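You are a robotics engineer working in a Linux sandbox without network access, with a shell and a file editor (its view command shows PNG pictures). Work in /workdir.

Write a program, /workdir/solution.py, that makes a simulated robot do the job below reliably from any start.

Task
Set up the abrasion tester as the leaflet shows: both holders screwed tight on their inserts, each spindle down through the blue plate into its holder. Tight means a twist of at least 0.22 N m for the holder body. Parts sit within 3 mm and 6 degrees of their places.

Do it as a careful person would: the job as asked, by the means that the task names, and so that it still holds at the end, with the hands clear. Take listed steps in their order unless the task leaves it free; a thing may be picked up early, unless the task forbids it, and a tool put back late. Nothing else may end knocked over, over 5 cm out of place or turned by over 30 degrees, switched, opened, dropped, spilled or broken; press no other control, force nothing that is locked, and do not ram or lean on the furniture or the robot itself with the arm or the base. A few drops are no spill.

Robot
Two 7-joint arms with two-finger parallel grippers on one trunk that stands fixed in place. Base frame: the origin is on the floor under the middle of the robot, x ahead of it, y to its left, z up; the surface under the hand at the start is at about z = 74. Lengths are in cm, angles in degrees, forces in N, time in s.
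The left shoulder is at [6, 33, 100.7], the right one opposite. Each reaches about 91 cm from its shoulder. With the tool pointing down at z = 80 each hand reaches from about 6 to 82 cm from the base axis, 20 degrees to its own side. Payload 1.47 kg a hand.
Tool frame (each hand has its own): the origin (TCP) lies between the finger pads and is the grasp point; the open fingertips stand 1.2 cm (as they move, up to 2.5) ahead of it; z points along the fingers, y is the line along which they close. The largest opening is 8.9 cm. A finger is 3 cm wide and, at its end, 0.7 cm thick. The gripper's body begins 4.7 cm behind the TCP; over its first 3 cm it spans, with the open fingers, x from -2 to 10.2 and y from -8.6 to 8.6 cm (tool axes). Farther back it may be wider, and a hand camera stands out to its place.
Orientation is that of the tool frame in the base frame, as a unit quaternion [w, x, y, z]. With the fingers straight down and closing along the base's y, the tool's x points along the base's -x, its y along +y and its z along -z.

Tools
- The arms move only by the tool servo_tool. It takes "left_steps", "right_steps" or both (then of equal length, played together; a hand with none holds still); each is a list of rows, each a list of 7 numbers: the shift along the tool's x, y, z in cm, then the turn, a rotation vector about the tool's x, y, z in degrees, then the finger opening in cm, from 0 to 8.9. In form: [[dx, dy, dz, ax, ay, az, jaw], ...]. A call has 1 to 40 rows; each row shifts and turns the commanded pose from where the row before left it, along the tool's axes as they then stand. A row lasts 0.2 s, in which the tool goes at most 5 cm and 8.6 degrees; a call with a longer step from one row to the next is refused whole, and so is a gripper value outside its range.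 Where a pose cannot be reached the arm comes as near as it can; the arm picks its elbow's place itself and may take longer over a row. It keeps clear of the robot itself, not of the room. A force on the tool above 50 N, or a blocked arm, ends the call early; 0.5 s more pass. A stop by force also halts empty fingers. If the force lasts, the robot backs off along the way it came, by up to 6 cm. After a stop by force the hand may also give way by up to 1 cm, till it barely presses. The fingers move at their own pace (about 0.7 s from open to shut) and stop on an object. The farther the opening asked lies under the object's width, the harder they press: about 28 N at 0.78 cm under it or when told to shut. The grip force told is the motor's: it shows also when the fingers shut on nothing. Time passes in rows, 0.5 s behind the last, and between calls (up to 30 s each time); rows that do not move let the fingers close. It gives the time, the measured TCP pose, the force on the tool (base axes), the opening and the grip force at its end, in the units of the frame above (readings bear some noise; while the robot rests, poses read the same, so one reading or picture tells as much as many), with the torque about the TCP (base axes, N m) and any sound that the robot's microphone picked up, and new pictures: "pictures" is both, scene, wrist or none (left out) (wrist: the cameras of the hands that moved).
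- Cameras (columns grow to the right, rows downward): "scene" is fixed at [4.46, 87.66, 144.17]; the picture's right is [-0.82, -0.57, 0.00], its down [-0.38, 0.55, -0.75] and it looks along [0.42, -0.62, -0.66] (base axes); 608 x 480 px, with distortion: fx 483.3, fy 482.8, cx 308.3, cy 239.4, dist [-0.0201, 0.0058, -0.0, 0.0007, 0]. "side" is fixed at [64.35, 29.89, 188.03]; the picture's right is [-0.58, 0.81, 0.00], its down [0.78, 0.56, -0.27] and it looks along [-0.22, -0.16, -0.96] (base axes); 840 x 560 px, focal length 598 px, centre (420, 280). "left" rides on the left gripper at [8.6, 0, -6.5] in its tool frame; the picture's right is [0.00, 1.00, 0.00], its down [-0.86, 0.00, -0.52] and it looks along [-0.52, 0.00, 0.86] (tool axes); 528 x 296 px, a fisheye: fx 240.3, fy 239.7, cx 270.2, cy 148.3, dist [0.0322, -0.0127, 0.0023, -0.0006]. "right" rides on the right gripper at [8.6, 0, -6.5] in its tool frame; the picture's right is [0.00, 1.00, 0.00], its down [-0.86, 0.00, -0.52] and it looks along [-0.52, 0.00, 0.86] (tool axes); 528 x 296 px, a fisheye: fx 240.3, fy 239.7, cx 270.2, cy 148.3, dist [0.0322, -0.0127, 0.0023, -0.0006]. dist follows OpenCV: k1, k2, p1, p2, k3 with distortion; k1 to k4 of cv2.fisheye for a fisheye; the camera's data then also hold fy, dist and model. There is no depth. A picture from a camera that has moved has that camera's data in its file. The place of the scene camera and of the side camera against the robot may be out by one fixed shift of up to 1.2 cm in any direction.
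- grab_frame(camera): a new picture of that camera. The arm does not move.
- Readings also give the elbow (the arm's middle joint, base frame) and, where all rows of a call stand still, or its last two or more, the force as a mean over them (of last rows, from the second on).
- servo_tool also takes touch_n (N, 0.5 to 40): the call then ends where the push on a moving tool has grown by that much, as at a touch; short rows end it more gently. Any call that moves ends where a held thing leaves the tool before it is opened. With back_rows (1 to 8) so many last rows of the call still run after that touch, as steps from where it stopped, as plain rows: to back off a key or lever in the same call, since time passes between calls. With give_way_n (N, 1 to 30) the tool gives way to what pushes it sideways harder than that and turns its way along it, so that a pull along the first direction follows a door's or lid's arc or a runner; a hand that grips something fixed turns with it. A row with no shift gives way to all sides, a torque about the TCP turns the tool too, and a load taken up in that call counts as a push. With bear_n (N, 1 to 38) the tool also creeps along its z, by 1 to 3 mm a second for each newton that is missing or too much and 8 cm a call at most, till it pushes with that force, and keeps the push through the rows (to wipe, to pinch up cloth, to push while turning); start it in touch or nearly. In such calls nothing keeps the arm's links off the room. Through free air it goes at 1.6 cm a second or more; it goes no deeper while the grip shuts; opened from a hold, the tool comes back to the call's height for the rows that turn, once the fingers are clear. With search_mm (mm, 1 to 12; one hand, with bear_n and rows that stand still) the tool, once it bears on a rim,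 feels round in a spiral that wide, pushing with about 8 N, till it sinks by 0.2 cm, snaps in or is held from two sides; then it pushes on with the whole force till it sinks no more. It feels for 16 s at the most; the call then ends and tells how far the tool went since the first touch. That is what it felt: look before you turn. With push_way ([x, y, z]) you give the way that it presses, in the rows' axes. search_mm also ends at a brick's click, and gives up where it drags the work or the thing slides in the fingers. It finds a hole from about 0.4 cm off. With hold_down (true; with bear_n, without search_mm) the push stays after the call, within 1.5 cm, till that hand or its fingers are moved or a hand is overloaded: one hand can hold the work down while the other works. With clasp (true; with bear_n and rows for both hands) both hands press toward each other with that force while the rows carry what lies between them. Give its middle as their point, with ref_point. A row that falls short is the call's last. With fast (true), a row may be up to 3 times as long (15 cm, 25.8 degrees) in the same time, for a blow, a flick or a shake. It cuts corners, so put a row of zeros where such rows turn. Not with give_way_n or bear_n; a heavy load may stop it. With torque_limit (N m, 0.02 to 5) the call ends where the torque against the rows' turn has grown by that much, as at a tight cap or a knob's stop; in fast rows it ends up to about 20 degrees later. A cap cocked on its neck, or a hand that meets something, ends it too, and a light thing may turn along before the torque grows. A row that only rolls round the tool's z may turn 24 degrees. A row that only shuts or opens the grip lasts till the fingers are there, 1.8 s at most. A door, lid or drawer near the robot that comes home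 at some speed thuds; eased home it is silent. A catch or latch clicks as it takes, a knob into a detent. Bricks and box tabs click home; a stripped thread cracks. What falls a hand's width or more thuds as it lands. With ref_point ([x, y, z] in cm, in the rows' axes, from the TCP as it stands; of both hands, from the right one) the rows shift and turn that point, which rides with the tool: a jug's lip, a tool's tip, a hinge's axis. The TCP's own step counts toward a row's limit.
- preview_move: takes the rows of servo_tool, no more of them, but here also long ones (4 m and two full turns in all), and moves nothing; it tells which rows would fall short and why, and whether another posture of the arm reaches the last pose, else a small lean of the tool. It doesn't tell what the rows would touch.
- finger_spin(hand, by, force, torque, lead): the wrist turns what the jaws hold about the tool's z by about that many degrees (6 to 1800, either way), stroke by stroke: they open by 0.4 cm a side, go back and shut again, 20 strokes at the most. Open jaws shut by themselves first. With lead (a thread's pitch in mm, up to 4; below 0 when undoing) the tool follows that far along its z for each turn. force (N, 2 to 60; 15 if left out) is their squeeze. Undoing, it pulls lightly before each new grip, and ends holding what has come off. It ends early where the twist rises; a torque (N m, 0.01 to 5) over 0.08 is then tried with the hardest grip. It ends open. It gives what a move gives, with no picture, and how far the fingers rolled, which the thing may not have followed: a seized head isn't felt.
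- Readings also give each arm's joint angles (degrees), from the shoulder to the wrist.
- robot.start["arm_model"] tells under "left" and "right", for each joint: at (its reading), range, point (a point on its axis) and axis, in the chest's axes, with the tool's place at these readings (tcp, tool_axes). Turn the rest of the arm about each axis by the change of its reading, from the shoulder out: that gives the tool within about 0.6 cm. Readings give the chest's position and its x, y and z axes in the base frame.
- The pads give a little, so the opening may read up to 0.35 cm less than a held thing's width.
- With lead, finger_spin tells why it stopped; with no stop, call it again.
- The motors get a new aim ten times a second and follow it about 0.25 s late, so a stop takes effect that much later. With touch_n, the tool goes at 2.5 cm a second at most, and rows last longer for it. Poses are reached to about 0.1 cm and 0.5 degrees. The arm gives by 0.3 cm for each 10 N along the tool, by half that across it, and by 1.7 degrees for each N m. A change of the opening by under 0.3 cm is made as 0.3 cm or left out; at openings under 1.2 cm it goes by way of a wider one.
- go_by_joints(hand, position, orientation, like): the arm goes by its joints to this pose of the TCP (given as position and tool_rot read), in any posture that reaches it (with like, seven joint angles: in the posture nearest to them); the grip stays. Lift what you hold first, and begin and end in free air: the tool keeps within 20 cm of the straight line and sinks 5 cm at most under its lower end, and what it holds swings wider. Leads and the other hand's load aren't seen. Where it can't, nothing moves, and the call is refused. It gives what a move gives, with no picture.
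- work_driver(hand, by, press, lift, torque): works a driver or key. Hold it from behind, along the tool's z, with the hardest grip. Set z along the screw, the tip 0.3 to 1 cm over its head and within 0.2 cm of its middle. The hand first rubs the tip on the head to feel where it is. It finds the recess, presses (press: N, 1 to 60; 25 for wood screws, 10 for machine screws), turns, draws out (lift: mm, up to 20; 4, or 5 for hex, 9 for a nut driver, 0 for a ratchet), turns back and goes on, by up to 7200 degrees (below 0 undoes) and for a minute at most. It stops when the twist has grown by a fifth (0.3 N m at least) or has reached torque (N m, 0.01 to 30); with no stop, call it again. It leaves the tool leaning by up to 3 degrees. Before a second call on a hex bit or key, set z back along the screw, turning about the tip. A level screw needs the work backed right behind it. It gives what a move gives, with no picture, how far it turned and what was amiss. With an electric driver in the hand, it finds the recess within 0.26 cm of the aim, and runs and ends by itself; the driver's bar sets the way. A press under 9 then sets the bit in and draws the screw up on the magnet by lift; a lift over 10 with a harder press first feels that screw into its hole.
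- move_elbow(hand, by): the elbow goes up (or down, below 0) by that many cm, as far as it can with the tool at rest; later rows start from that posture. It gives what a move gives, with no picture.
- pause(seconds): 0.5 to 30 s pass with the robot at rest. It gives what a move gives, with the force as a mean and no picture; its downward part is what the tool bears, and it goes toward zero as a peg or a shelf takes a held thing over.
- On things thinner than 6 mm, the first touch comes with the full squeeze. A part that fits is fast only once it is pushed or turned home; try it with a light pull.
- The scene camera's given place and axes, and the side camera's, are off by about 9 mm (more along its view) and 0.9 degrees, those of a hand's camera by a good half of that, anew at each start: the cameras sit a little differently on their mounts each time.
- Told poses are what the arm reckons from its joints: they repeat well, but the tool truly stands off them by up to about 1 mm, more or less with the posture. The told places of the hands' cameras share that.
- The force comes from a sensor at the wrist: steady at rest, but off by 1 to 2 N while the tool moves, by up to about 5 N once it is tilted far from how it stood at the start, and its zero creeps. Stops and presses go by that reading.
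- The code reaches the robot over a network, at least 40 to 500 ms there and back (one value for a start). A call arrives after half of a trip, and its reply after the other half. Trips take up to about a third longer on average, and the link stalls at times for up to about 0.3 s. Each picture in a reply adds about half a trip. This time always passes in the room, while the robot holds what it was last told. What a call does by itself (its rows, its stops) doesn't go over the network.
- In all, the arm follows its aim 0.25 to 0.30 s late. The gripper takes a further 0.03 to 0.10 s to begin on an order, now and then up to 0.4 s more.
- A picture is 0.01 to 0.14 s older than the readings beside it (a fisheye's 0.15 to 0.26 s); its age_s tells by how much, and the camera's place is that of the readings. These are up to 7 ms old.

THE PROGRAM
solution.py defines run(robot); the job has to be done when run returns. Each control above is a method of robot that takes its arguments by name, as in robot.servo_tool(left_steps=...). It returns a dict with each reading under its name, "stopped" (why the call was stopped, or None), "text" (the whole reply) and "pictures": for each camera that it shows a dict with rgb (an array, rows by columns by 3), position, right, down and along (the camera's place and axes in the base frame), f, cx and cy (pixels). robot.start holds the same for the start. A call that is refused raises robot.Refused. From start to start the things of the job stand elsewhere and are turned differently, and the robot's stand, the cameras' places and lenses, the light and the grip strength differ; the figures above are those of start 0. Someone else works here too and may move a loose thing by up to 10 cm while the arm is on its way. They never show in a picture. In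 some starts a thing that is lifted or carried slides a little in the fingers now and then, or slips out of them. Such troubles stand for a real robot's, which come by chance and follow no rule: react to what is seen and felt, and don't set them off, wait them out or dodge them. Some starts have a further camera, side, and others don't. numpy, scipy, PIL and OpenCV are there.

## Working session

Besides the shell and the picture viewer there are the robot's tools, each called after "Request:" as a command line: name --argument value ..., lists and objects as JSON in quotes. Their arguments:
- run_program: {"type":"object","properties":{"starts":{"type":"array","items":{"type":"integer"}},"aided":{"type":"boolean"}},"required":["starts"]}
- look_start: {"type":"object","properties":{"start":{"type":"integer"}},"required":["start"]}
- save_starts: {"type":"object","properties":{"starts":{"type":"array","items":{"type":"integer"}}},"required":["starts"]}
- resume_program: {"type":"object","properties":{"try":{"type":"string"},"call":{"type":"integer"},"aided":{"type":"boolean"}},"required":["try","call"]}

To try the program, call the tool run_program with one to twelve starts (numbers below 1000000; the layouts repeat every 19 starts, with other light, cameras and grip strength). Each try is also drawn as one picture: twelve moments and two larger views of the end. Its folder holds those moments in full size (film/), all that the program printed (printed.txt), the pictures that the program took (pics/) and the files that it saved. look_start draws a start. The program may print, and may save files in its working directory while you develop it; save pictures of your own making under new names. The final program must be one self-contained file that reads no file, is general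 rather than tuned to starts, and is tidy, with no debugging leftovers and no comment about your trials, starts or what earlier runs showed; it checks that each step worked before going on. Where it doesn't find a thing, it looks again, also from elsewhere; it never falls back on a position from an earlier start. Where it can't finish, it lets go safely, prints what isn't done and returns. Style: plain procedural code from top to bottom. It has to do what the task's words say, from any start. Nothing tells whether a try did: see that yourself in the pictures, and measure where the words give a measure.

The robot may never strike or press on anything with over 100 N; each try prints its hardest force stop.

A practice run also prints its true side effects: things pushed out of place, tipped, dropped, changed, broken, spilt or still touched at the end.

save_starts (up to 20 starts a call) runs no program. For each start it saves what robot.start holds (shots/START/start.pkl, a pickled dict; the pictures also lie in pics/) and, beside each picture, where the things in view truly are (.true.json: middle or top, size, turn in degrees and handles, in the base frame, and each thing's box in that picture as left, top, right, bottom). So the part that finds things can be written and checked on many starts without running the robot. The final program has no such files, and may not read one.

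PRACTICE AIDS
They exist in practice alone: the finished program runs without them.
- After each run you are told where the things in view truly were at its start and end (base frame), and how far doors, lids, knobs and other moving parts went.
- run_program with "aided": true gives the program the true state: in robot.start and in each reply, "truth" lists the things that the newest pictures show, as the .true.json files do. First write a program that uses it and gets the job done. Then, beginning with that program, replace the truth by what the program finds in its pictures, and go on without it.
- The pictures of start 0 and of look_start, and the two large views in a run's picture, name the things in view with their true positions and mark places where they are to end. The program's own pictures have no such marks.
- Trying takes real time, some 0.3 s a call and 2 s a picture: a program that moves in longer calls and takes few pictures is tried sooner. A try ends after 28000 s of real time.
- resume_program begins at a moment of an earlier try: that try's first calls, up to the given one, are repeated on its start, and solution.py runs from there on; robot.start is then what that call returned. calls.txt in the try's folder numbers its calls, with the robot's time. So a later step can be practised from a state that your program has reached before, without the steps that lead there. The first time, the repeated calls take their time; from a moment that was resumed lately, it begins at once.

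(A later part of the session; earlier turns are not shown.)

```bash
cd /workdir; cat work.py; cat aided.py resume.py x1.py
```

```text
# ---------------------------------------------------------------- picking and placing

def plan_freedoms(kind):
    return [0, 1, 5] if kind == "plate" else [0, 1]


def over(thing, grip, yaw, clear=1.0):
    """The TCP's place with the fingertips that far over the thing, ready to go down around it."""
    part = PARTS[thing["kind"]]
    return thing["at"] - attitude(yaw, grip["lean"]).apply(grip["in_tool"]) + [0, 0, part["height"] - part["tips"] + clear]


def is_there(view, seen):
    return seen["share"] > 0.62 and (seen["kind"] != "ball" or resemblance(view, seen) > 0.55)


def pick(thing, grip):
    hand, lean, yaw, kind = grip["hand"], grip["lean"], grip["take_yaw"], thing["kind"]
    take_turn(hand)
    state["jaw"][hand] = 8.0
    travel(hand, over(thing, grip, yaw, 2.0), yaw, lean)
    view = look(hand)
    seen = measure(view, thing, plan_freedoms(kind), span=0.9)
    if not is_there(view, seen):
        raise Trouble(f"the {kind} is not where it was")
    yaw += seen["yaw"] - thing["yaw"]
    thing.update(at=seen["at"], yaw=seen["yaw"])
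    position = thing["at"] - attitude(yaw, lean).apply(grip["in_tool"])
    state["jaw"][hand] = grip["width"] + PARTS[kind]["spare"]
    move(hand, over(thing, grip, yaw), yaw, lean, pace=0.4)
    if move(hand, position, yaw, lean, pace=0.5, touch=5):
        raise Trouble(f"the fingers met something on the way to the {kind}")
    settle(hand, position, yaw, lean)
    set_jaw(hand, grip["width"] - GRIP_GIVE)
    if not holds(hand, grip["width"]):
        raise Trouble(f"the grip on the {kind} missed")
    thing["grip"] = dict(grip, take_yaw=yaw, in_tool=grip["in_tool"] + [tool_pose(hand)[1].inv().apply(position - reading(hand, "position"))[0], 0, 0])
    state["held"][hand] = thing
    rise(hand, 4.5 if kind == "spindle" else 2.5, pace=0.7)


def lower_into_place(hand, position, yaw, lean, beyond, slack):
    """Lowers a held part to its place, hopping around it while the part lands too high."""
    hops = [(0, 0)] + [(r * np.cos(a), r * np.sin(a)) for r, count in ((0.13, 6), (0.26, 8))
                       for a in np.arange(count) * 2 * np.pi / count]
    for hop in hops:
        spot = position + [*hop, 0]
        if hop != (0, 0):
            rise(hand, 0.4)
            move(hand, [*spot[:2], reading(hand, "position")[2]], yaw, lean)
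        move(hand, spot - [0, 0, beyond], yaw, lean, pace=0.25, touch=3.5)
        if reading(hand, "position")[2] < position[2] + slack:
            return True
    return False


def aim(thing, goal):
    """Measures the goal and the held part in one picture; returns how far the part has slid down."""
    grip, guide = thing["grip"], goal.get("guide")
    view = look(grip["hand"])
    position, rotation = view["tool"]
    held = dict(kind=thing["kind"], at=position + rotation.apply(grip["in_tool"]), yaw=goal["yaw"])
    if guide and thing["kind"] != "plate":
        seen = measure(behind(view, held), guide, [0, 1], span=0.5)
        if seen["share"] > 0.55:
            goal["at"][:2] = placed_at(seen, [*goal["place"], 0])[:2]
    if goal["ledge"] > BENCH:
        return 0.0
    return max(held["at"][2] - measure(view, held, [2], span=1.0)["at"][2], 0)


def place(thing, goal, yaw):
    grip, kind = thing["grip"], thing["kind"]
    hand, lean = grip["hand"], grip["lean"]
    from_foot = -attitude(yaw, lean).apply(grip["in_tool"])
    travel(hand, np.r_[goal["at"][:2], goal["entry"] + 3.5] + from_foot, yaw, lean, pace=1.5 if kind == "ball" else 3.0)
    slide = aim(thing, goal)
    settle(hand, np.r_[goal["at"][:2], goal["entry"] + slide + 1.2] + from_foot, yaw, lean, pace=1.0)
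    on_ledge = release_point(kind, goal)[2] > goal["at"][2]
    position = release_point(kind, goal) + from_foot + [0, 0, slide]
    if not lower_into_place(hand, position, yaw, lean, 0 if on_ledge else slide + 0.6, 0.9 if kind == "ring" else 0.4):
        raise Trouble(f"the {kind} does not go into its place")
    let_go(hand)
    thing.update(at=goal["at"].copy(), yaw=goal["yaw"])
    move(hand, over(thing, grip, yaw, 1.5), yaw, lean, pace=1.0)
    state["jaw"][hand] = 8.0
    rise(hand, 1.5, pace=0.5)


def let_go(hand):
    thing, state["held"][hand] = state["held"][hand], None
    set_jaw(hand, thing["grip"]["width"] + 1.2)


def check_placed(hand, thing, goal):
    """Looks whether the part sits in its place; if not, notes where it can be taken hold of again."""
    kind = thing["kind"]
    view = look(hand)
    if kind == "ball":
        if resemblance(view, thing) > 0.55:
            return
        raise Trouble("the ball is not in its cup")
    seen = measure(view, thing, plan_freedoms(kind), span=0.9)
    if not is_there(view, seen):
        raise Trouble(f"the {kind} is not in its place")
    thing.update(at=seen["at"], yaw=seen["yaw"])
    if np.linalg.norm(seen["at"] - goal["at"]) > TOLERANCES.get(kind, 0.3):
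        thing["at"][2] = release_point(kind, goal)[2]
        raise Askew(f"the {kind} sits beside its place")


# ---------------------------------------------------------------- screwing

def push(hand, centre, force, zero):
    """Presses the holder down with this force and none sideways; returns the shift that it took."""
    total = np.zeros(3)
    for _ in range(20):
        felt = reading(hand, "mean force") - zero
        position, rotation = tool_pose(hand)
        if abs(felt[2] - force) < 1.2 and np.hypot(*felt[:2]) < 1 + 0.02 * force:
            break
        down = np.clip(0.045 * (force - felt[2]), -0.5, 0.5)
        shift = np.r_[0.4 * (centre - position)[:2] + 0.025 * felt[:2], -down]
        if total[2] < -0.5:
            shift[:2] -= total[:2] / total[2] * down
        tilt = np.degrees(np.cross(rotation.apply([0, 0, 1]), [0, 0, -1]))
        total += shift
        if nudge(hand, shift, 0.5 * tilt):
            raise Trouble("the push on the holder was stopped")
    return total


def grip_neck(hand, neck, turn):
    """Takes the body by its neck, fingertips on its shoulder; returns the force read without load."""
    yaw = bearing(hand, neck) + turn
    move(hand, neck + [0, 0, 0.5], yaw, 0)
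    settle(hand, neck, yaw, 0)
    play(hand, still(3))
    zero = reading(hand, "mean force")
    set_jaw(hand, PARTS["body"]["width"] - GRIP_GIVE)
    if not holds(hand, PARTS["body"]["width"]):
        raise Trouble("the holder body is not between the fingers")
    return zero


def release_neck(hand):
    set_jaw(hand, 3.6)
    nudge(hand, [0, 0, 0.5])


def run_down(hand, neck, seated, strokes):
    """Turns the body down its thread; the push keeps the cup from turning along."""
    for _ in range(strokes):
        shift = push(hand, neck, 13, grip_neck(hand, neck, 135))
        if nudge(hand, [0, 0, -0.075], spin=270, count=18):
            raise Trouble("the holder body jams")
        nudge(hand, -shift)
        release_neck(hand)
        neck[2] = max(neck[2] - 0.075, seated)


def tighten(hand, neck):
    """Turns the body under a hard push; tells whether it then stands the full twist, all the way down."""
    zero = grip_neck(hand, neck, 50)
    twist_zero = reading(hand, "torque")[2]
    push(hand, neck, 45, zero)
    nudge(hand, [0, 0, 0], spin=60, count=20)
    push(hand, neck, 45, zero)
    is_down = reading(hand, "position")[2] < neck[2] + 0.25
    nudge(hand, [0, 0, 0], spin=-0.6)
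    twist = reading(hand, "torque")[2] - twist_zero
    stopped = nudge(hand, [0, 0, 0], spin=30, count=20, torque_limit=float(TIGHT - twist))
    if not stopped:
        push(hand, neck, 2, zero)
    release_neck(hand)
    return is_down and "torque" in (stopped or "")


def look_at_holder(hand, body, neck):
    """Returns the middle of the disc under the holder and the body as it is seen."""
    state["jaw"][hand] = 8.0
    travel(hand, neck + [0, 0, 5], bearing(hand, neck) + 45, 0)
    view, base = look(hand), things_of("base")[0]
    seen = measure(behind(view, body), base, [0, 1], span=0.3)
    discs = [placed_at(seen if seen["share"] > 0.55 else base, [x, y, 0]) for x, y in DISCS]
    return min(discs, key=lambda disc: np.linalg.norm(disc - neck))[:2], measure(view, body, [0, 1], span=0.9)


def screw_tight(body):
    """Screws the body onto its cup and leaves the holder in the middle of its disc."""
    hand = min(HANDS, key=lambda h: abs(np.linalg.norm((body["at"] - shoulder(h))[:2]) - 48))
    take_turn(hand)
    neck = body["at"] + [0, 0, SHOULDER + fingertip(PARTS["body"]["width"])]
    seated = neck[2] - THREAD_TRAVEL
    neck[:2] = look_at_holder(hand, body, neck)[0]
    state["jaw"][hand] = 4.5
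    for strokes in (5, 0, 2, 4):
        run_down(hand, neck, seated, strokes)
        if tighten(hand, neck):
            break
    else:
        raise GiveUp("a holder body does not get tight")
    body["at"] = np.r_[neck[:2], body["at"][2] - THREAD_TRAVEL]
    for _ in range(3):
        for turn in (-45, 45):
            grip_neck(hand, neck, turn)
            release_neck(hand)
        neck[:2], seen = look_at_holder(hand, body, neck)
        if seen["share"] > 0.55 and np.linalg.norm(seen["at"][:2] - neck[:2]) < 0.18:
            return
        state["jaw"][hand] = 4.5
    raise GiveUp("a holder does not stay in the middle of its disc")


# ---------------------------------------------------------------- the job

def next_move(kind, goals):
    """Pairs loose parts with open places so that all of them can be served."""
    loose = [thing for thing in things_of(kind) if not thing.get("set")]
    if len(loose) < len(goals):
        raise GiveUp(f"a {kind} was not found")
    grips = {(i, j): best_grip(thing, goal) for i, thing in enumerate(loose) for j, goal in enumerate(goals)}
    pairings = [list(enumerate(order)) for order in itertools.permutations(range(len(goals)))]
    pairing = min(pairings, key=lambda pairs: sum(min(grips[pair]["cost"], 50) for pair in pairs))
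    i, j = min(pairing, key=lambda pair: grips[pair]["cost"])
    if np.isinf(grips[i, j]["cost"]):
        raise GiveUp(f"a {kind} cannot be reached")
    return loose[i], goals[j], grips[i, j]


def put_back(thing):
    """Returns a held part to where it was taken from."""
    hand = thing["grip"]["hand"]
    rise(hand, 3)
    entry = thing["at"][2] + (3.0 if thing["kind"] == "spindle" else 0)
    place(thing, dict(at=thing["at"], yaw=thing["yaw"], entry=entry, ledge=0), thing["grip"]["take_yaw"])


def back_off(hand):
    set_jaw(hand, max(state["jaw"][hand], reading(hand, "finger_gap") + 1.2) if reading(hand, "grasp_force") > 5 else state["jaw"][hand])
    rise(hand, 5)


def serve(thing, goal, grip):
    """One attempt to bring a part to its place; after a trouble, the part is left ready for the next."""
    hand = grip["hand"]
    try:
        pick(thing, grip)
        place(thing, goal, grip["leave_yaw"])
        check_placed(hand, thing, goal)
        return True
    except Askew:
        return False
    except Trouble:
        state["misses"].append((hand, reading(hand, "position") + tool_pose(hand)[1].apply(grip["in_tool"]), yaw_and_lean(hand)[0]))
    try:
        if state["held"][hand]:
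            put_back(thing)
        else:
            back_off(hand)
    except Trouble:
        if state["held"][hand]:
            raise GiveUp(f"a {thing['kind']} could not be put back")
    find_again(hand, thing)
    return False


def do_step(kind, guide_kind, places, foot, entry, ledge):
    goals = [dict(at=np.r_[placed_at(guide, [*spot, 0])[:2], BENCH + foot], yaw=guide["yaw"], entry=BENCH + entry,
                  ledge=BENCH + ledge, guide=guide, place=spot) for guide in things_of(guide_kind) for spot in places]
    for _ in range(len(goals) + 7):
        thing, goal, grip = next_move(kind, goals)
        if serve(thing, goal, grip):
            if kind == "body":
                screw_tight(thing)
            thing["set"] = True
            goals = [other for other in goals if other is not goal]
            if not goals:
                return
    raise GiveUp(f"a {kind} could not be set in its place")


def clear_hands():
    """Sets down whatever is still held and takes both hands away."""
    for hand in HANDS:
        try:
            if state["held"][hand]:
                move(hand, np.r_[reading(hand, "position")[:2], BENCH], pace=0.5, touch=4)
                let_go(hand)
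            if reading(hand, "position")[2] < BENCH + 20:
                back_off(hand)
            park(hand)
        except Trouble as trouble:
            print(f"The hands are not clear: {trouble}.")


def run(robot):
    cv2.setNumThreads(1)
    state.update(robot=robot, reply=robot.start, things=[], misses=[], held=dict.fromkeys(HANDS),
                 jaw=dict.fromkeys(HANDS, 8.9), correction={hand: np.zeros(6) for hand in HANDS})
    state["bench tint"] = {}
    steps = list(STEPS)
    try:
        survey()
        while steps:
            do_step(*steps[0])
            steps.pop(0)
    except (GiveUp, Trouble) as reason:
        print(f"Stopped because {reason}. Not done: the steps for {', '.join(step[0] for step in steps)}.")
    clear_hands()


import pickle, sys
LOG = {}
NAMES = {'clamp ring': 'ring', 'specimen cup': 'cup', 'pressing insert': 'insert', 'holder body': 'body', 'steel ball': 'ball',
         'guide plate': 'plate', 'spindle': 'spindle', 'loading weight': 'weight', 'abrasion tester base': 'base', 'spindle stand': 'stand', 'leaflet': 'leaflet'}
np.set_printoptions(precision=2, suppress=True, linewidth=200, legacy='1.25')
def note(*a):
    if 'out' not in LOG: LOG['out'] = open('out.txt', 'w', buffering=1)
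    print('%d %.0f' % (LOG.get('n', 0), state['reply']['time']), *a, file=LOG['out'])
def caller(k=2): return sys._getframe(k).f_code.co_name
def detail(name, a, r):
    if 'log' not in LOG: LOG['log'] = open('log.txt', 'w', buffering=1)
    h = a.get('hand') or ('left' if 'left_steps' in a else 'right')
    rows = np.array(a.get(h + '_steps') or [[0] * 7])
    f = sys._getframe(2); names = []
    while f and len(names) < 5: names.append(f.f_code.co_name); f = f.f_back
    print(LOG['n'], '%.0f' % r['time'], h[0], '<'.join(n for n in names if n not in ('play', 'g', 'follow')), len(rows), rows[:, :6].sum(0), 'jaw %.1f' % rows[-1, 6], '->', reading(h, 'position'), np.round(yaw_and_lean(h), 1),
          'F', reading(h, 'wrist_force').round(1), 'T', reading(h, 'torque'), 'gap', reading(h, 'finger_gap'), reading(h, 'joint angles').round().astype(int), (r['stopped'] or '')[:70], file=LOG['log'])
_command = command
def command(name, **a):
    t = state['reply']['time']; j = {h: reading(h, 'joint angles').round() for h in HANDS}
    LOG['n'] = LOG.get('n', 0) + 1
    r = _command(name, **a)
    detail(name, a, r)
    odd = [l for l in r['text'].split('\n') if 'out of reach' in l or 'sound' in l or 'heard' in l]
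    if odd or (r['stopped'] and 'touch_n' not in a and 'torque_limit' not in a): note('ODD', name, r['stopped'], odd)
    if name != 'servo_tool': note(name, a['hand'], j[a['hand']], reading(a['hand'], 'joint angles').round(), '%.1fs' % (r['time'] - t))
    return r
_look = look
class Grab:
    def __init__(self, robot): self.robot = robot
    def __getattr__(self, k): return getattr(self.robot, k)
    def grab_frame(self, camera):
        LOG['n'] = LOG.get('n', 0) + 1
        LOG['r'] = self.robot.grab_frame(camera=camera); return LOG['r']
def look(hand):
    if not isinstance(state['robot'], Grab): state['robot'] = Grab(state['robot'])
    view = _look(hand); r = LOG['r']
    if 'f' not in LOG: LOG['f'] = open('views.pkl', 'wb')
    p = dict(r['pictures'][hand]); p['png'] = cv2.imencode('.png', p.pop('rgb'))[1]
    pos, rot = tool_pose(hand)
    pickle.dump(dict(tag=caller(), hand=hand, pic=p, truth=r.get('truth'), pos=pos, quat=rot.as_quat(), gap=view['gap'], time=state['reply']['time'], joints=reading(hand, 'joint angles'), call=LOG['n'], state=snapshot()), LOG['f']); LOG['f'].flush()
    T = view['truth'] = r.get('truth') or []
    old = LOG.get('T')
    if old and [t['name'] for t in old] == [t['name'] for t in T]:
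        for a, b in zip(old, T):
            if np.linalg.norm(np.subtract(a['centre'], b['centre'])) > .18 and (NAMES[a['name']] != LOG.get('kind') or caller() in ('pick', 'view_of')): note('MOVED', a['name'], a['centre'], b['centre'], b['tilt'])
    LOG['T'] = T
    return view
def snapshot(): return {k: v for k, v in state.items() if k not in ('robot', 'reply')}
_measure = measure
def measure(view, thing, free, span=0.6):
    m = _measure(view, thing, free, span)
    c = [t for t in view.get('truth') or [] if NAMES[t['name']] == thing['kind']]
    more = ''
    if c:
        t = min(c, key=lambda t: np.linalg.norm(t['centre'] - m['at']))
        foot = np.array(t['centre']) - [0, 0, PARTS[thing['kind']]['height'] / 2 if thing['kind'] in PARTS else 5.4]
        more = 'err %s tilt %s' % (m['at'] - foot, t['tilt'])
    note('  see', caller(), thing['kind'], m['at'] - thing['at'], 'sh %.2f' % m['share'], more)
    return m
def noisy(cls):
    def init(self, *a): Exception.__init__(self, *a); note(type(self).__name__.upper(), *a)
    cls.__init__ = init
noisy(Trouble); noisy(GiveUp)
def logged(name, after=None, before=None):
    f = globals()[name]
    def g(*a, **k):
        if before: before(*a, **k)
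        r = f(*a, **k)
        if after: after(r, *a, **k)
        return r
    globals()[name] = g
def plan_note(thing, goal, g):
    LOG['kind'] = thing['kind']
    note('plan', thing['kind'], thing['at'].round(1), goal['at'].round(1), g['hand'], 'lean', g['lean'], 'yaws %.0f %.0f cost %.1f' % (g['take_yaw'], g['leave_yaw'], g['cost']), reading(g['hand'], 'joint angles').round())
logged('serve', before=plan_note)
logged('calibrate', lambda r, *a: note('calibrated %.2f' % r, state['correction']))
logged('take_stock', lambda r, *a: note('missing', r))
logged('find_again', lambda r, h, t: note('found', t['kind'], t['at'], t.get('score')))
logged('lower_into_place', lambda r, h, p, *a: note('  lowered', r, reading(h, 'position') - p, reading(h, 'wrist_force'), reading(h, 'finger_gap')))
logged('tighten', lambda r, h, n: note('  tight', r, LOG.get('pz', 0) - n[2]))
logged('push', lambda r, h, *a: LOG.update(pz=reading(h, 'position')[2]))
logged('aim', lambda r, t, g: note('  aim slide %.2f' % r, [(x['centre'], x['tilt']) for x in LOG['T'] if NAMES[x['name']] == 'ring'] if t['kind'] == 'ring' else ''))


class Resumed:
    def __init__(self, robot, start): self.robot, self.start = robot, start
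    def __getattr__(self, k): return getattr(self.robot, k)
def restore(robot):
    snaps = pickle.load(open('/workdir/snaps.pkl', 'rb'))
    reply = robot.pause(seconds=0.5)
    s = min(snaps, key=lambda s: abs(s['time'] - reply['time']) + np.linalg.norm(s['pos'] - reply[s['hand'] + '_position']))
    cv2.setNumThreads(1)
    state.update(s['state']); state.update(robot=Resumed(robot, pickle.load(open('/workdir/shots/%d/start.pkl' % (s['start'] % 19), 'rb'))), reply=reply)
    LOG['n'] = s['call'] + 1
    return s
def run(robot):
    s = restore(robot)
    try:
        if s['start'] == 39:
            cups = things_of('cup'); thing = max(cups, key=lambda t: t['at'][0]); base = things_of('base')[0]
            goal = dict(at=np.array([52.2, 28.8, 78.8]), yaw=0, entry=78.8, ledge=74)
            pick(thing, best_grip(thing, goal))
        else:
            screw_tight([t for t in things_of('body') if t['at'][2] > 79 and not t.get('set')][0])
    except (Trouble, GiveUp) as e: print(e)
```

Request:
resume_program --try "030_start39" --call 127

```text
start 39: the program ran to its end; ended at 326 s after 8 calls; force stops 0; side effects: abr spindle1 is still touched; picture: runs/032_start39/film.png
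truly, at the start (base frame, cm): abrasion tester base middle [60.0, 26.9, 79.4], turned -179.0 degrees; guide plate middle [73.5, 58.9, 75.6], turned -21.0 degrees; steel ball middle [70.6, 7.0, 74.9], turned -56.0 degrees; steel ball middle [78.2, 10.3, 74.9], turned 122.0 degrees; steel ball middle [66.1, 3.4, 74.9], turned -36.0 degrees; clamp ring middle [49.7, 45.3, 74.7], turned -82.0 degrees; specimen cup middle [81.0, -16.9, 74.7], turned -177.0 degrees; pressing insert middle [55.3, 12.1, 74.9], turned -176.0 degrees; spindle middle [73.5, -13.2, 79.4], turned -90.0 degrees; loading weight middle [47.8, 10.7, 75.3], turned -120.0 degrees; clamp ring middle [45.9, 68.8, 74.7], turned -44.0 degrees; specimen cup middle [51.8, -17.5, 74.7], turned 154.0 degrees; pressing insert middle [71.4, -24.7, 74.9], turned -46.0 degrees; spindle middle [73.5, -17.8, 79.4], turned -90.0 degrees; loading weight middle [65.0, -14.0, 75.3], turned 173.0 degrees; holder body middle [45.7, -6.3, 75.6], turned 3.0 degrees
truly, at the end (base frame, cm): abrasion tester base middle [60.0, 26.9, 79.4], turned -179.0 degrees; guide plate middle [73.5, 58.9, 75.6], turned -21.0 degrees; steel ball middle [70.6, 7.0, 74.9], turned -56.0 degrees; steel ball middle [78.2, 10.3, 74.9], turned 122.0 degrees; steel ball middle [66.1, 3.4, 74.9], turned -36.0 degrees; clamp ring middle [52.2, 28.7, 78.1], turned -101.0 degrees; specimen cup middle [81.0, -16.9, 74.7], turned -177.0 degrees; pressing insert middle [55.3, 12.1, 74.9], turned -176.0 degrees; spindle middle [73.5, -13.2, 79.4], turned -90.0 degrees; loading weight middle [47.8, 10.7, 75.3], turned -120.0 degrees; clamp ring middle [67.8, 29.0, 78.1], turned -95.0 degrees; specimen cup middle [67.8, 29.0, 79.5], turned 144.0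 degrees; pressing insert middle [71.4, -24.7, 74.9], turned -46.0 degrees; spindle middle [73.5, -17.8, 79.4], turned -90.0 degrees; loading weight middle [65.0, -14.0, 75.3], turned 173.0 degrees; holder body middle [45.7, -6.3, 75.6], turned 3.0 degrees
the fingers met something on the way to the cup
```

Request:
resume_program --try "030_start53" --call 396

```text
start 53: the program ran to its end; ended at 1001 s after 134 calls; force stops 0; side effects: none; picture: runs/033_start53/film.png
truly, at the start (base frame, cm): abrasion tester base middle [40.5, 25.3, 79.4], turned 2.0 degrees; guide plate middle [60.5, 60.9, 75.6], turned -102.0 degrees; steel ball middle [44.3, 11.6, 74.9], turned -175.0 degrees; steel ball middle [59.6, 18.3, 74.9], turned 143.0 degrees; steel ball middle [32.5, 4.4, 74.9], turned 53.0 degrees; clamp ring middle [42.8, 44.0, 74.7], turned 78.0 degrees; specimen cup middle [24.8, 9.9, 74.7], turned 116.0 degrees; pressing insert middle [49.6, 9.4, 74.9], turned -124.0 degrees; spindle middle [56.1, -14.6, 79.4], turned -97.0 degrees; loading weight middle [38.3, 3.5, 75.3], turned 0.0 degrees; clamp ring middle [42.8, 63.0, 74.7], turned 178.0 degrees; specimen cup middle [42.2, -3.9, 74.7], turned 110.0 degrees; pressing insert middle [33.3, -4.5, 74.9], turned 8.0 degrees; spindle middle [55.5, -19.1, 79.4], turned -97.0 degrees; loading weight middle [45.9, -14.5, 75.3], turned -113.0 degrees; holder body middle [37.0, -12.0, 75.6], turned -178.0 degrees
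truly, at the end (base frame, cm): abrasion tester base middle [40.5, 25.3, 79.4], turned 2.0 degrees; guide plate middle [60.5, 60.9, 75.6], turned -102.0 degrees; steel ball middle [44.3, 11.6, 74.9], turned -175.0 degrees; steel ball middle [59.6, 18.3, 74.9], turned 143.0 degrees; steel ball middle [32.5, 4.4, 74.9], turned 53.0 degrees; clamp ring middle [32.8, 23.0, 78.1], turned 58.0 degrees; specimen cup middle [32.9, 23.1, 79.5], turned -141.0 degrees; pressing insert middle [32.8, 23.1, 80.0], turned -54.0 degrees; spindle middle [56.1, -14.6, 79.4], turned -97.0 degrees; loading weight middle [38.3, 3.5, 75.3], turned 0.0 degrees; clamp ring middle [48.3, 23.5, 78.1], turned 127.0 degrees; specimen cup middle [48.3, 23.5, 79.5], turned -78.0 degrees; pressing insert middle [48.3, 23.4, 80.0], turned 99.0 degrees; spindle middle [55.5, -19.1, 79.4], turned -97.0 degrees; loading weight middle [45.9, -14.5, 75.3], turned -113.0 degrees; holder body middle [32.9, 23.1, 81.2], turned -98.0 degrees
```

Request:
resume_program --try "030_start45" --call 213

```text
start 45: the program ran to its end; ended at 645 s after 124 calls; force stops 0; side effects: none; picture: runs/034_start45/film.png
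truly, at the start (base frame, cm): abrasion tester base middle [49.1, 12.0, 79.4], turned 175.0 degrees; guide plate middle [67.1, 49.2, 75.6], turned 160.0 degrees; steel ball middle [39.1, -6.2, 74.9], turned -117.0 degrees; steel ball middle [38.6, -11.4, 74.9], turned 83.0 degrees; steel ball middle [34.5, -18.7, 74.9], turned 108.0 degrees; clamp ring middle [43.5, 35.5, 74.7], turned -4.0 degrees; specimen cup middle [48.6, -19.7, 74.7], turned 39.0 degrees; pressing insert middle [49.2, -38.5, 74.9], turned -98.0 degrees; spindle middle [63.9, -16.9, 79.4], turned -98.0 degrees; loading weight middle [81.9, -18.6, 75.3], turned 139.0 degrees; clamp ring middle [38.9, 56.6, 74.7], turned -91.0 degrees; specimen cup middle [54.1, -5.3, 74.7], turned 137.0 degrees; pressing insert middle [35.6, -35.1, 74.9], turned 173.0 degrees; spindle middle [63.3, -21.5, 79.4], turned -98.0 degrees; loading weight middle [49.7, -28.5, 75.3], turned -117.0 degrees; holder body middle [36.4, -25.3, 75.6], turned 77.0 degrees
truly, at the end (base frame, cm): abrasion tester base middle [49.1, 12.0, 79.4], turned 175.0 degrees; guide plate middle [67.1, 49.2, 75.6], turned 160.0 degrees; steel ball middle [39.1, -6.2, 74.9], turned -117.0 degrees; steel ball middle [38.6, -11.4, 74.9], turned 83.0 degrees; steel ball middle [34.5, -18.7, 74.9], turned 108.0 degrees; clamp ring middle [57.1, 13.3, 78.1], turned -33.0 degrees; specimen cup middle [41.7, 14.7, 79.5], turned 126.0 degrees; pressing insert middle [56.9, 13.3, 80.0], turned -48.0 degrees; spindle middle [63.9, -16.9, 79.4], turned -98.0 degrees; loading weight middle [81.9, -18.6, 75.3], turned 139.0 degrees; clamp ring middle [41.6, 14.8, 78.1], turned -150.0 degrees; specimen cup middle [57.0, 13.3, 79.5], turned 127.0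 degrees; pressing insert middle [41.6, 14.7, 80.0], turned -81.0 degrees; spindle middle [63.3, -21.5, 79.4], turned -98.0 degrees; loading weight middle [49.7, -28.5, 75.3], turned -117.0 degrees; holder body middle [36.4, -25.3, 75.6], turned 77.0 degrees
```

```bash
cd /workdir; cat st_b.py; cat samples.py w3.py w4.py two.sh; cat drill.py
```

```text
DRUMS = {
    "ring": [(5.98, 0.1, 1.42)],
    "cup": [(2.37, 0.13, 1.4)],
    "insert": [(1.88, 0.05, 0.55), (0.61, 0.55, 1.82)],
    "body": [(1.94, 0.12, 0.7), (2.14, 0.7, 1.91), (1.09, 1.91, 3.3)],
    "ball": [(0.95, 0.3, 1.6)],
    "spindle": [(0.38, 0.05, 5.28), (0.98, 5.28, 6.2), (0.38, 6.2, 9.55)],
    "weight": [(2.49, 0.12, 2.72)],
}
BORES = {"ring": [(5.28, 1.37), (5.28, 0.05)], "cup": [(2.0, 1.31), (1.42, 0)], "body": [(0.57, 3.13), (0.65, 0.1)],
         "weight": [(0.44, 2.62), (0.44, 0.1)]}
def round_edges(kind, eye):
    toward, away = np.degrees(np.arctan2(eye[1], eye[0])), np.hypot(*eye[:2]) + 1e-6
    pieces = [circle(radius, height) for radius, height in BORES.get(kind, []) if (eye[2] > height) == (height > 0.5)]
    for radius, bottom, top in DRUMS[kind]:
        half = np.degrees(np.arccos(min(radius / away, 1)))
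        for height, faced in ((top, eye[2] > top), (bottom, eye[2] < bottom)):
            if not any(wider > radius and low - 0.01 < height < high + 0.01 for wider, low, high in DRUMS[kind]):
                pieces += [circle(radius, height, middle=toward, span=360 if faced else 2 * half - 10)] * int(faced or half > 40)
        length = (top - bottom) * away / np.linalg.norm(eye)
        for side in (-half, half) if length > 0.35 else ():
            x, y, _ = about_z(toward + side).apply([radius, 0, 0])
            pieces.append(line([x, y, bottom], [x, y, top], int(3 * length) + 1))
    edges = np.vstack(pieces)
    rays = edges[:, :1] + np.linspace(0.01, 0.4, 60)[:, None] * (eye - edges[:, :1])
    hidden = [((np.hypot(rays[..., 0], rays[..., 1]) < radius - 0.04) & (rays[..., 2] > bottom) & (rays[..., 2] < top)).any(1)
              for radius, bottom, top in DRUMS[kind]]
    return edges[~np.any(hidden, axis=0)]

def any_edges(kind, eye):
    return edges_of(kind, eye) if kind in ("plate", "ball") else round_edges(kind, eye)


def band(colour, radius, *heights, facing=0):
    """Points of one colour around a part's axis; facing tells if they show only from above (1) or below (-1)."""
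    around = np.arange(16) * 2.4
    return colour, np.c_[radius * np.cos(around), radius * np.sin(around), np.linspace(heights[0], heights[-1], 16)], facing

SKINS = {
    "ring": [band("steel", 5.6, 0.4, 1.1), band("steel", -5.6, 0.4, 1.1)],
    "cup": [band("steel", 2.2, 0.7), band("plain", 3.2, 0.7), band("red", 1.0, 0.6, facing=1), band("red", 0.9, 0, facing=-1)],
    "insert": [band("white", 1.3, 0.55, facing=1), band("white", 0.3, 1.2, facing=1), band("brass", 1.3, 0, facing=-1)],
    "body": [band("brass", 1.7, 0.3, 1.7), band("brass", 0.7, 2.2, 3)],
    "ball": [band("steel", 0.5, 0.95), band("busy", 0.5, 0.95), band("shiny", 0.4, 0.95), band("plain", 1.7, 0.95)],
    "plate": [("blue", grid(np.linspace(-9.5, 9.5, 4), (-4.5, -2, 2, 6), [0.3]), 0)],
    "spindle": [band("steel", 0, 0.3, 4.8), band("dark", 0.6, 5.75), band("steel", 0, 6.7, 9.3), band("plain", 1.4, -1, 10.6)],
    "weight": [band("red", 2.0, 0.4, 2.3)],
}

def middle(kind):
    return np.array([0, 0, 5.75 if kind == "spindle" else PARTS[kind]["height"] / 2 if kind != 'plate' else 0.3])

def more_colours(view):
    c = {k: v.astype(np.float32) / 255 for k, v in view["colours"].items()}
    c["steel"] = (1 - c["teal"]) * (1 - c["cloth"]) * (1 - c["red"]) * (1 - c["brass"]) * (1 - c["blue"]) * np.maximum(c["busy"], 1 - c["white"])
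    c["white"] = c["white"] * (1 - c["cloth"])
    c["plain"] = 1 - c["steel"]
    return c

def height_map(centre, half, others):
    xs = np.arange(-half, half + 0.1, 0.25)
    points = grid(xs, xs, [0]) + [*centre[:2], 0]
    blocks = np.array([b for t in others for b in blocks_of(t)])
    return np.max(np.where(distances_in_plan(points, blocks) <= 0, blocks[:, 2], BENCH), axis=1).reshape(len(xs), -1).astype(np.float32)

def sample(image, pixels):
    flat = pixels.reshape(-1, 2).astype(np.float32)
    padded = np.pad(flat, ((0, -len(flat) % 1024), (0, 0))).reshape(-1, 1024, 2)
    return cv2.remap(image, padded, None, cv2.INTER_LINEAR).reshape(-1, *image.shape[2:])[:len(flat)].reshape(pixels.shape[:-1] + image.shape[2:])

def locate(views, kind, centre, others, half=13, yaw=0.0, dbg=None):
    rng = np.random.default_rng(0)
    mid = middle(kind)
    ground = height_map(centre, half + 16, others)
    def floor(points):
        return sample(ground, ((points[..., 1::-1] - centre[1::-1] + half + 16) * 4).round())
    inside = np.vstack([p for c, p, f in SKINS[kind] if c != "plain"]) - mid
    size = max(np.linalg.norm(inside, axis=1).max(), 1.5)
    table = []
    for elevation in np.radians(np.arange(-90, 91, 10)):
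        edges = any_edges(kind, mid + 25 * np.array([np.cos(elevation), 0, np.sin(elevation)])) - mid
        table.append(edges[np.linspace(0, len(edges) - 1, 56).astype(int)])
    table = np.array(table)
    maps = [more_colours(view) for view in views]
    def put(points, c, m): return points @ m.transpose(0, 2, 1) + c[:, None]
    def colour_score(c, m):
        logs, weights = 0, 1e-3
        for colour, points, facing in SKINS[kind]:
            points = put(points - mid, c, m)
            total, count = 0, 1e-3
            for view, cm in zip(views, maps):
                toward = camera_of(view)[0] - c
                shows = ramp(facing * np.sum(m[:, :, 2] * toward, 1) / np.linalg.norm(toward, axis=1), 0.2, 0.5) if facing else 1
                pixels = project(view, points); clear = sample(view["clear"], pixels)
                total = total + shows * np.mean(clear * sample(cm[colour], pixels), 1); count = count + shows * clear.mean(1)
            weight = np.minimum(count, 1) if facing else 1
            logs = logs + weight * np.log(total / np.maximum(count, 0.01 if facing else 2) + 0.05); weights = weights + weight
        points = put(inside, c, m)
        return np.exp(logs / weights) * np.mean(points[..., 2] > floor(points) - 0.2, axis=1) ** 2
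    def edge_score(c, m, blur):
        total, count = 0, 20
        for view in views:
            eye = np.einsum("nji,nj->ni", m, camera_of(view)[0] - c)
            rows = np.round(np.degrees(np.arctan2(eye[:, 2], np.hypot(eye[:, 0], eye[:, 1]))) / 10).astype(int) + 9
            spun = m if kind == "plate" else m @ Rotation.from_euler("z", np.arctan2(eye[:, 1], eye[:, 0])[:, None]).as_matrix()
            pixels, normals = pixels_and_normals(view, put(table[rows].reshape(len(c), -1, 3), c, spun).reshape(len(c), -1, 2, 3))
            smooth = cv2.GaussianBlur(view["rgb"].astype(np.float32), (0, 0), blur)
            steps = np.linalg.norm(sample(smooth, pixels + blur * normals) - sample(smooth, pixels - blur * normals), axis=-1)
            clear = sample(view["clear"], pixels)
            total = total + np.sum(clear * steps / (steps + 25), 1); count = count + clear.sum(1)
        return total / count
    def scores(c, r, blur):
        m = r.as_matrix()
        return colour_score(c, m) * edge_score(c, m, blur) * (1 + 0.08 * (m[:, 2, 2] > 0.9999))
    hull = (np.vstack([circle(r, z)[::3, 0] for r, lo, hi in DRUMS[kind] for z in (lo, hi)]) if kind not in ('plate', 'ball') else SKINS[kind][0][1] * [1.2, 1.1, 0]) - mid
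    def rest(c, r):
        points = put(hull, c, r.as_matrix())
        return c + np.max(floor(points) - points[..., 2], 1)[:, None] * [0, 0, 1]
    xs = np.arange(-half, half + 0.1, 0.33)
    plan = grid(xs, xs, [0]) + [*centre[:2], 0]
    plan[:, 2] = floor(plan)
    count = 30000
    if kind in ("ring", "plate"):
        rotations = Rotation.from_rotvec(rng.normal(0, [12, 12, 15], (count, 3)), degrees=True) * about_z(yaw)
        centres = rest(centre + rng.normal(0, 5, (count, 3)), rotations) + rng.normal(0, .5, (count, 3))
    else:
        cloud = np.vstack([plan + [0, 0, up] for up in np.arange(0.9, 7, 0.6)])
        core = [s for s in SKINS[kind] if s[0] != 'plain']
        weight = 1
        for view, cm in zip(views, maps):
            pixels = project(view, cloud)
            own = cm["dark"] if kind == "spindle" else np.max([cm[s[0]] for s in core], 0)
            busy = cv2.GaussianBlur(cm["busy"], (0, 0), 6)
            clear = sample(view["clear"], pixels)
            weight = weight * (clear * sample(cv2.GaussianBlur(own, (0, 0), 2) * np.sqrt(busy), pixels) + (1 - clear) * 0.25 + .02) ** (6 / len(views))
        centres = cloud[rng.choice(len(cloud), count, p=weight / weight.sum())] + rng.uniform(-.2, .2, (count, 3))
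        rotations = Rotation.random(count, rng)
    if kind == 'ball':
        centres, rotations = plan + mid, Rotation.identity(len(plan))
    elif kind not in ("plate", "spindle"):
        centres = np.vstack([centres, plan + mid]); rotations = Rotation.concatenate([rotations, Rotation.identity(len(plan))])
    value = colour_score(centres, rotations.as_matrix())
    order = np.argsort(-value)[:9000]
    centres, rotations = centres[order], rotations[order]
    value = scores(centres, rotations, 2.5)
    for keep, spread, blur in ((200, .6, 2.5), (120, .4, 2.5), (60, .3, 2.0), (40, .25, 1.5), (30, .15, 1.5), (20, .12, 1.2), (12, .08, 1.0), (8, .05, 1.0)):
        order = np.argsort(-value)
        cells = np.c_[centres / 1.5, rotations.as_matrix()[:, :, 2] * 1.5].round()[order]
        order = order[np.sort(np.unique(cells, axis=0, return_index=True)[1])][:keep]
        order = np.repeat(order, 2400 // keep)
        jitter = rng.normal(0, spread, (len(order), 6)) * (np.arange(len(order)) % (2400 // keep) > 0)[:, None]
        jitter[::3, 3:] = 0
        centres = centres[order] + jitter[:, :3]
        rotations = Rotation.from_rotvec(jitter[:, 3:] / size * (kind != 'ball')) * rotations[order]
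        if kind == 'ball': centres[:, 2] = floor(centres) + 0.95
        value = scores(centres, rotations, blur)
    best = value.argmax()
    at, R = centres[best] - rotations[best].apply(mid), rotations[best]
    shapes = {id(v): any_edges(kind, R.inv().apply(camera_of(v)[0] - at)) - mid for v in views}
    def model(x, v): return shapes[id(v)] @ (Rotation.from_rotvec(x[3:], degrees=True) * R).as_matrix().T + centres[best] + x[:3], None
    x, share = fit_edges(views, model, np.zeros(6), np.array([.3, .3, .3, 3, 3, 3] if kind != 'ball' else [.3, .3, .01, .01, .01, .01]), (3, 2))
    R = Rotation.from_rotvec(x[3:], degrees=True) * R; c = centres[best] + x[:3]
    m = R.as_matrix()[None]
    return c - R.apply(mid), R, (value[best], colour_score(c[None], m)[0], edge_score(c[None], m, 1.0)[0], share)
from dev import *
def load_samples():
    out=[]
    for f in sorted(glob.glob('/workdir/runs/031_*/views.pkl')):
        V=views(f); groups={}
        for v in V:
            s=v['state'].get('sample')
            if s and v['tag']=='view_of': groups.setdefault(s[3],[]).append(v)
        for n,g in groups.items():
            kind,start,before,_=g[0]['state']['sample']
            olds=[x['centre'] for x in before if NAMES[x['name']]==kind]
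            now=[x for x in g[-1]['truth'] if NAMES[x['name']]==kind]
            if not now: continue
            t=max(now,key=lambda x:min([np.linalg.norm(np.subtract(x['centre'],o)) for o in olds] or [0]))
            if t['centre'][2]<70: continue
            out.append(dict(run=f.split('/')[-2][-2:],call=n,kind=kind,start=start,true=t,views=g,state=g[-1]['state']))
    return out
def use(s):
    state.update(s['state']); V=[mk(v) for v in s['views']]; prep(V); return V
if __name__=='__main__':
    S=load_samples(); print(len(S))
    for s in S:
        for v in s['views']:
            v.pop('state',None)
    pickle.dump(S,open('samples.pkl','wb'))
    ims=[]
    for i,s in enumerate(S):
        V=use(s); im=zoom(V[-4],s['true']['centre'],h=64,sc=1); im=im.copy()
        cv2.putText(im,'%d %s %d'%(i,s['kind'][:4],s['true']['tilt']),(2,12),0,.42,(255,255,0),1); ims.append(im)
    sheet(ims,'a',12)
from samples import *
import sys
exec(open('st_b.py').read())
S=pickle.load(open('samples.pkl','rb'))
idx=[int(a) for a in sys.argv[2:]] or range(int(sys.argv[1]),len(S),2)
res={}
for i in idx:
    s=S[i]; V=use(s); kind=s['kind']; c=np.array(s['true']['centre'])
    centre=s['start'] if len(V)==4 else c+[2,-1.5,0]
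    V=V[-4:]; t=time.time()
    yaw=s['true']['yaw']+10 if kind=='plate' else 0
    at,R,val=locate(V,kind,centre,state['things'],yaw=yaw)
    m=at+R.apply([0,0,PARTS[kind]['height']/2]); tilt=np.degrees(np.arccos(R.apply([0,0,1])[2]))
    tt=s['true']['tilt']; dt=tilt-tt
    if kind in('weight','ring'): dt=min(tilt,180-tilt)-min(tt,180-tt)
    if kind=='ball': dt=0
    bad=np.linalg.norm(m-c)>.35 or abs(dt)>8
    print(i,kind,tt,'err',(m-c).round(2),'dt %.0f val %s %.1fs'%(dt,np.round(val,2),time.time()-t),'BAD' if bad else '',flush=True)
    res[i]=(at,R,val)
pickle.dump(res,open('res%s.pkl'%sys.argv[1],'wb'))
from samples import *
import sys
exec(open('st_b.py').read())
S=pickle.load(open('samples.pkl','rb'))
res={**pickle.load(open('res0.pkl','rb')),**pickle.load(open('res1.pkl','rb'))}
idx=[int(a) for a in sys.argv[1:]]
ims=[]
for i in idx:
    s=S[i]; V=use(s); kind=s['kind']; c=np.array(s['true']['centre']); at,R,val=res[i]
    B=np.array([b for t in state['things'] for b in blocks_of(t)]); K=[t['kind'] for t in state['things'] for b in blocks_of(t)]
    d=distances_in_plan(c[None],B)[0]
    print(i,kind,c,[(k,round(float(x),1),round(float(b[2]),1)) for k,x,b in zip(K,d,B) if x<1.5])
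    for v in V[-4:]:
        e=any_edges(kind,R.inv().apply(camera_of(v)[0]-at))@R.as_matrix().T+at
        ims.append(zoom(v,c,h=48,sc=2,edges=e))
n=len(idx)
sheet([ims[j*4+k] for k in range(4) for j in range(n)],'a',n)
export OMP_NUM_THREADS=1 OPENBLAS_NUM_THREADS=1; python $1 0 > o0.txt 2>&1 & python $1 1 > o1.txt 2>&1; wait; cat o0.txt o1.txt | sort -k2,2 -k1,1n


import random
_play = play
def play(hand, rows, **options):
    thing = state['held'][hand]
    if thing and LOG.get('drop') is not None and sys._getframe(2).f_code.co_name == 'travel':
        k = min(int(LOG.pop('drop') * len(rows)), len(rows) - 1)
        if k > 36: _play(hand, rows[:k - 10]); rows = rows[k - 10:]; k = 10
        jaw = state['jaw'][hand]; state['jaw'][hand] = thing['grip']['width'] + 2.5
        rows = [[*map(float, r), jaw if i < k else state['jaw'][hand]] for i, r in enumerate((rows + still(3))[:k + 2])]
        command('servo_tool', **{hand + '_steps': rows})
        note('DROPPED', thing['kind'], 'row', k, reading(hand, 'position'))
        return None
    return _play(hand, rows, **options)

def drop_views(hand, point):
    for turn in (0, 100, -100, -150 if hand == 'left' else 150):
        view = view_of(hand, point, turn, 0 if turn else 15, 28)
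    return view

def drop_one(kind, where, tilt=0):
    step = [s for s in STEPS if s[0] == kind][0]
    base = things_of('base')[0]
    spot = random.choice(step[2] if step[1] == 'base' else DISCS)
    goal = dict(at=np.r_[placed_at(base, [*spot, 0])[:2], BENCH + step[3]], yaw=base['yaw'], entry=BENCH + step[4], ledge=BENCH + step[5])
    T = LOG['T']
    listed = lambda t: min(np.linalg.norm(x['centre'][:2] - t['at'][:2]) for x in T if NAMES[x['name']] == kind) < 2
    loose = [t for t in things_of(kind) if not t.get('set') and not t.get('gone') and (kind != 'body' or listed(t))]
    if not loose: return
    grip, thing = min([(best_grip(t, goal), t) for t in loose], key=lambda p: p[0]['cost'])
    if np.isinf(grip['cost']): return
    hand = grip['hand']; LOG['kind'] = kind
    before = look(hand)['truth']
    try:
        pick(thing, grip)
        if tilt:
            rise(hand, 4); move(hand, reading(hand, 'position'), yaw_and_lean(hand)[0], tilt)
            set_jaw(hand, 8); move(hand, reading(hand, 'position') + [0, 0, 2])
        else:
            LOG['drop'] = where
            place(thing, goal, grip['leave_yaw'])
    except Trouble as e:
        if 'slipped' not in str(e):
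            LOG.pop('drop', None); back_off(hand); return
    LOG.pop('drop', None)
    state['jaw'][hand] = 8.9; rise(hand, 4)
    start = thing['at'].copy(); state['things'] = [t for t in state['things'] if t is not thing]
    note('SAMPLE', kind, start)
    state['sample'] = (kind, start, before, LOG['n'])
    after = drop_views(hand, start)['truth']
    olds = [x['centre'] for x in before if NAMES[x['name']] == kind]
    now = [x for x in after if NAMES[x['name']] == kind]
    if not now: state['sample'] = None; return
    t = max(now, key=lambda x: min([np.linalg.norm(np.subtract(x['centre'], o)) for o in olds] or [0]))
    note('LANDED', kind, t['centre'], 'tilt', t['tilt'], 'dist %.1f' % np.linalg.norm(t['centre'][:2] - start[:2]))
    c = np.array(t['centre'])
    if c[2] > 70:
        if np.linalg.norm(c[:2] - start[:2]) > 8:
            h = min(HANDS, key=lambda h: abs(np.linalg.norm((c - shoulder(h))[:2]) - 45)); take_turn(h); state['jaw'][h] = 8.9
            drop_views(h, np.r_[c[:2], BENCH])
        thing.update(at=c - [0, 0, PARTS[kind]['height'] / 2], yaw=t['yaw'], gone=True)
        if kind == 'spindle' and t['tilt'] > 20: thing.update(kind='ring', at=c - [0, 0, 0.2])
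        state['things'].append(thing)
    state['sample'] = None

def run(robot):
    cv2.setNumThreads(1)
    state.update(robot=robot, reply=robot.start, things=[], misses=[], held=dict.fromkeys(HANDS),
                 jaw=dict.fromkeys(HANDS, 8.9), correction={hand: np.zeros(6) for hand in HANDS})
    state["bench tint"] = {}
    seed = int(abs(robot.start['left_position'][0] * 1000 + robot.start['right_position'][1] * 100 + robot.start['pictures']['scene']['rgb'].sum())); random.seed(seed)
    survey()
    U = lambda: random.uniform(0.45, 1.0)
    def step(kind):
        try: do_step(*[s for s in STEPS if s[0] == kind][0])
        except (GiveUp, Trouble): pass
    kind = seed % 3; note('TYPE', kind)
    if kind == 0: plan = ['ring', 'cup', 'ring', 'insert', 'body', 'ball', 'cup', 'spindle', 'weight', 'plate']
    if kind == 1: step('ring'); plan = ['cup', 'insert', 'body', 'ball', 'insert', 'ball', 'cup', 'spindle', 'plate']
    if kind == 2: step('ball'); step('plate'); plan = ['spindle', 'weight', 'spindle', 'weight', 'cup*', 'insert*', 'body*']
    for k in plan:
        try: drop_one(k.strip('*'), U(), 58 if '*' in k else 0)
        except (GiveUp, Trouble):
            for h in HANDS:
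                if state['held'][h]: let_go(h)
```

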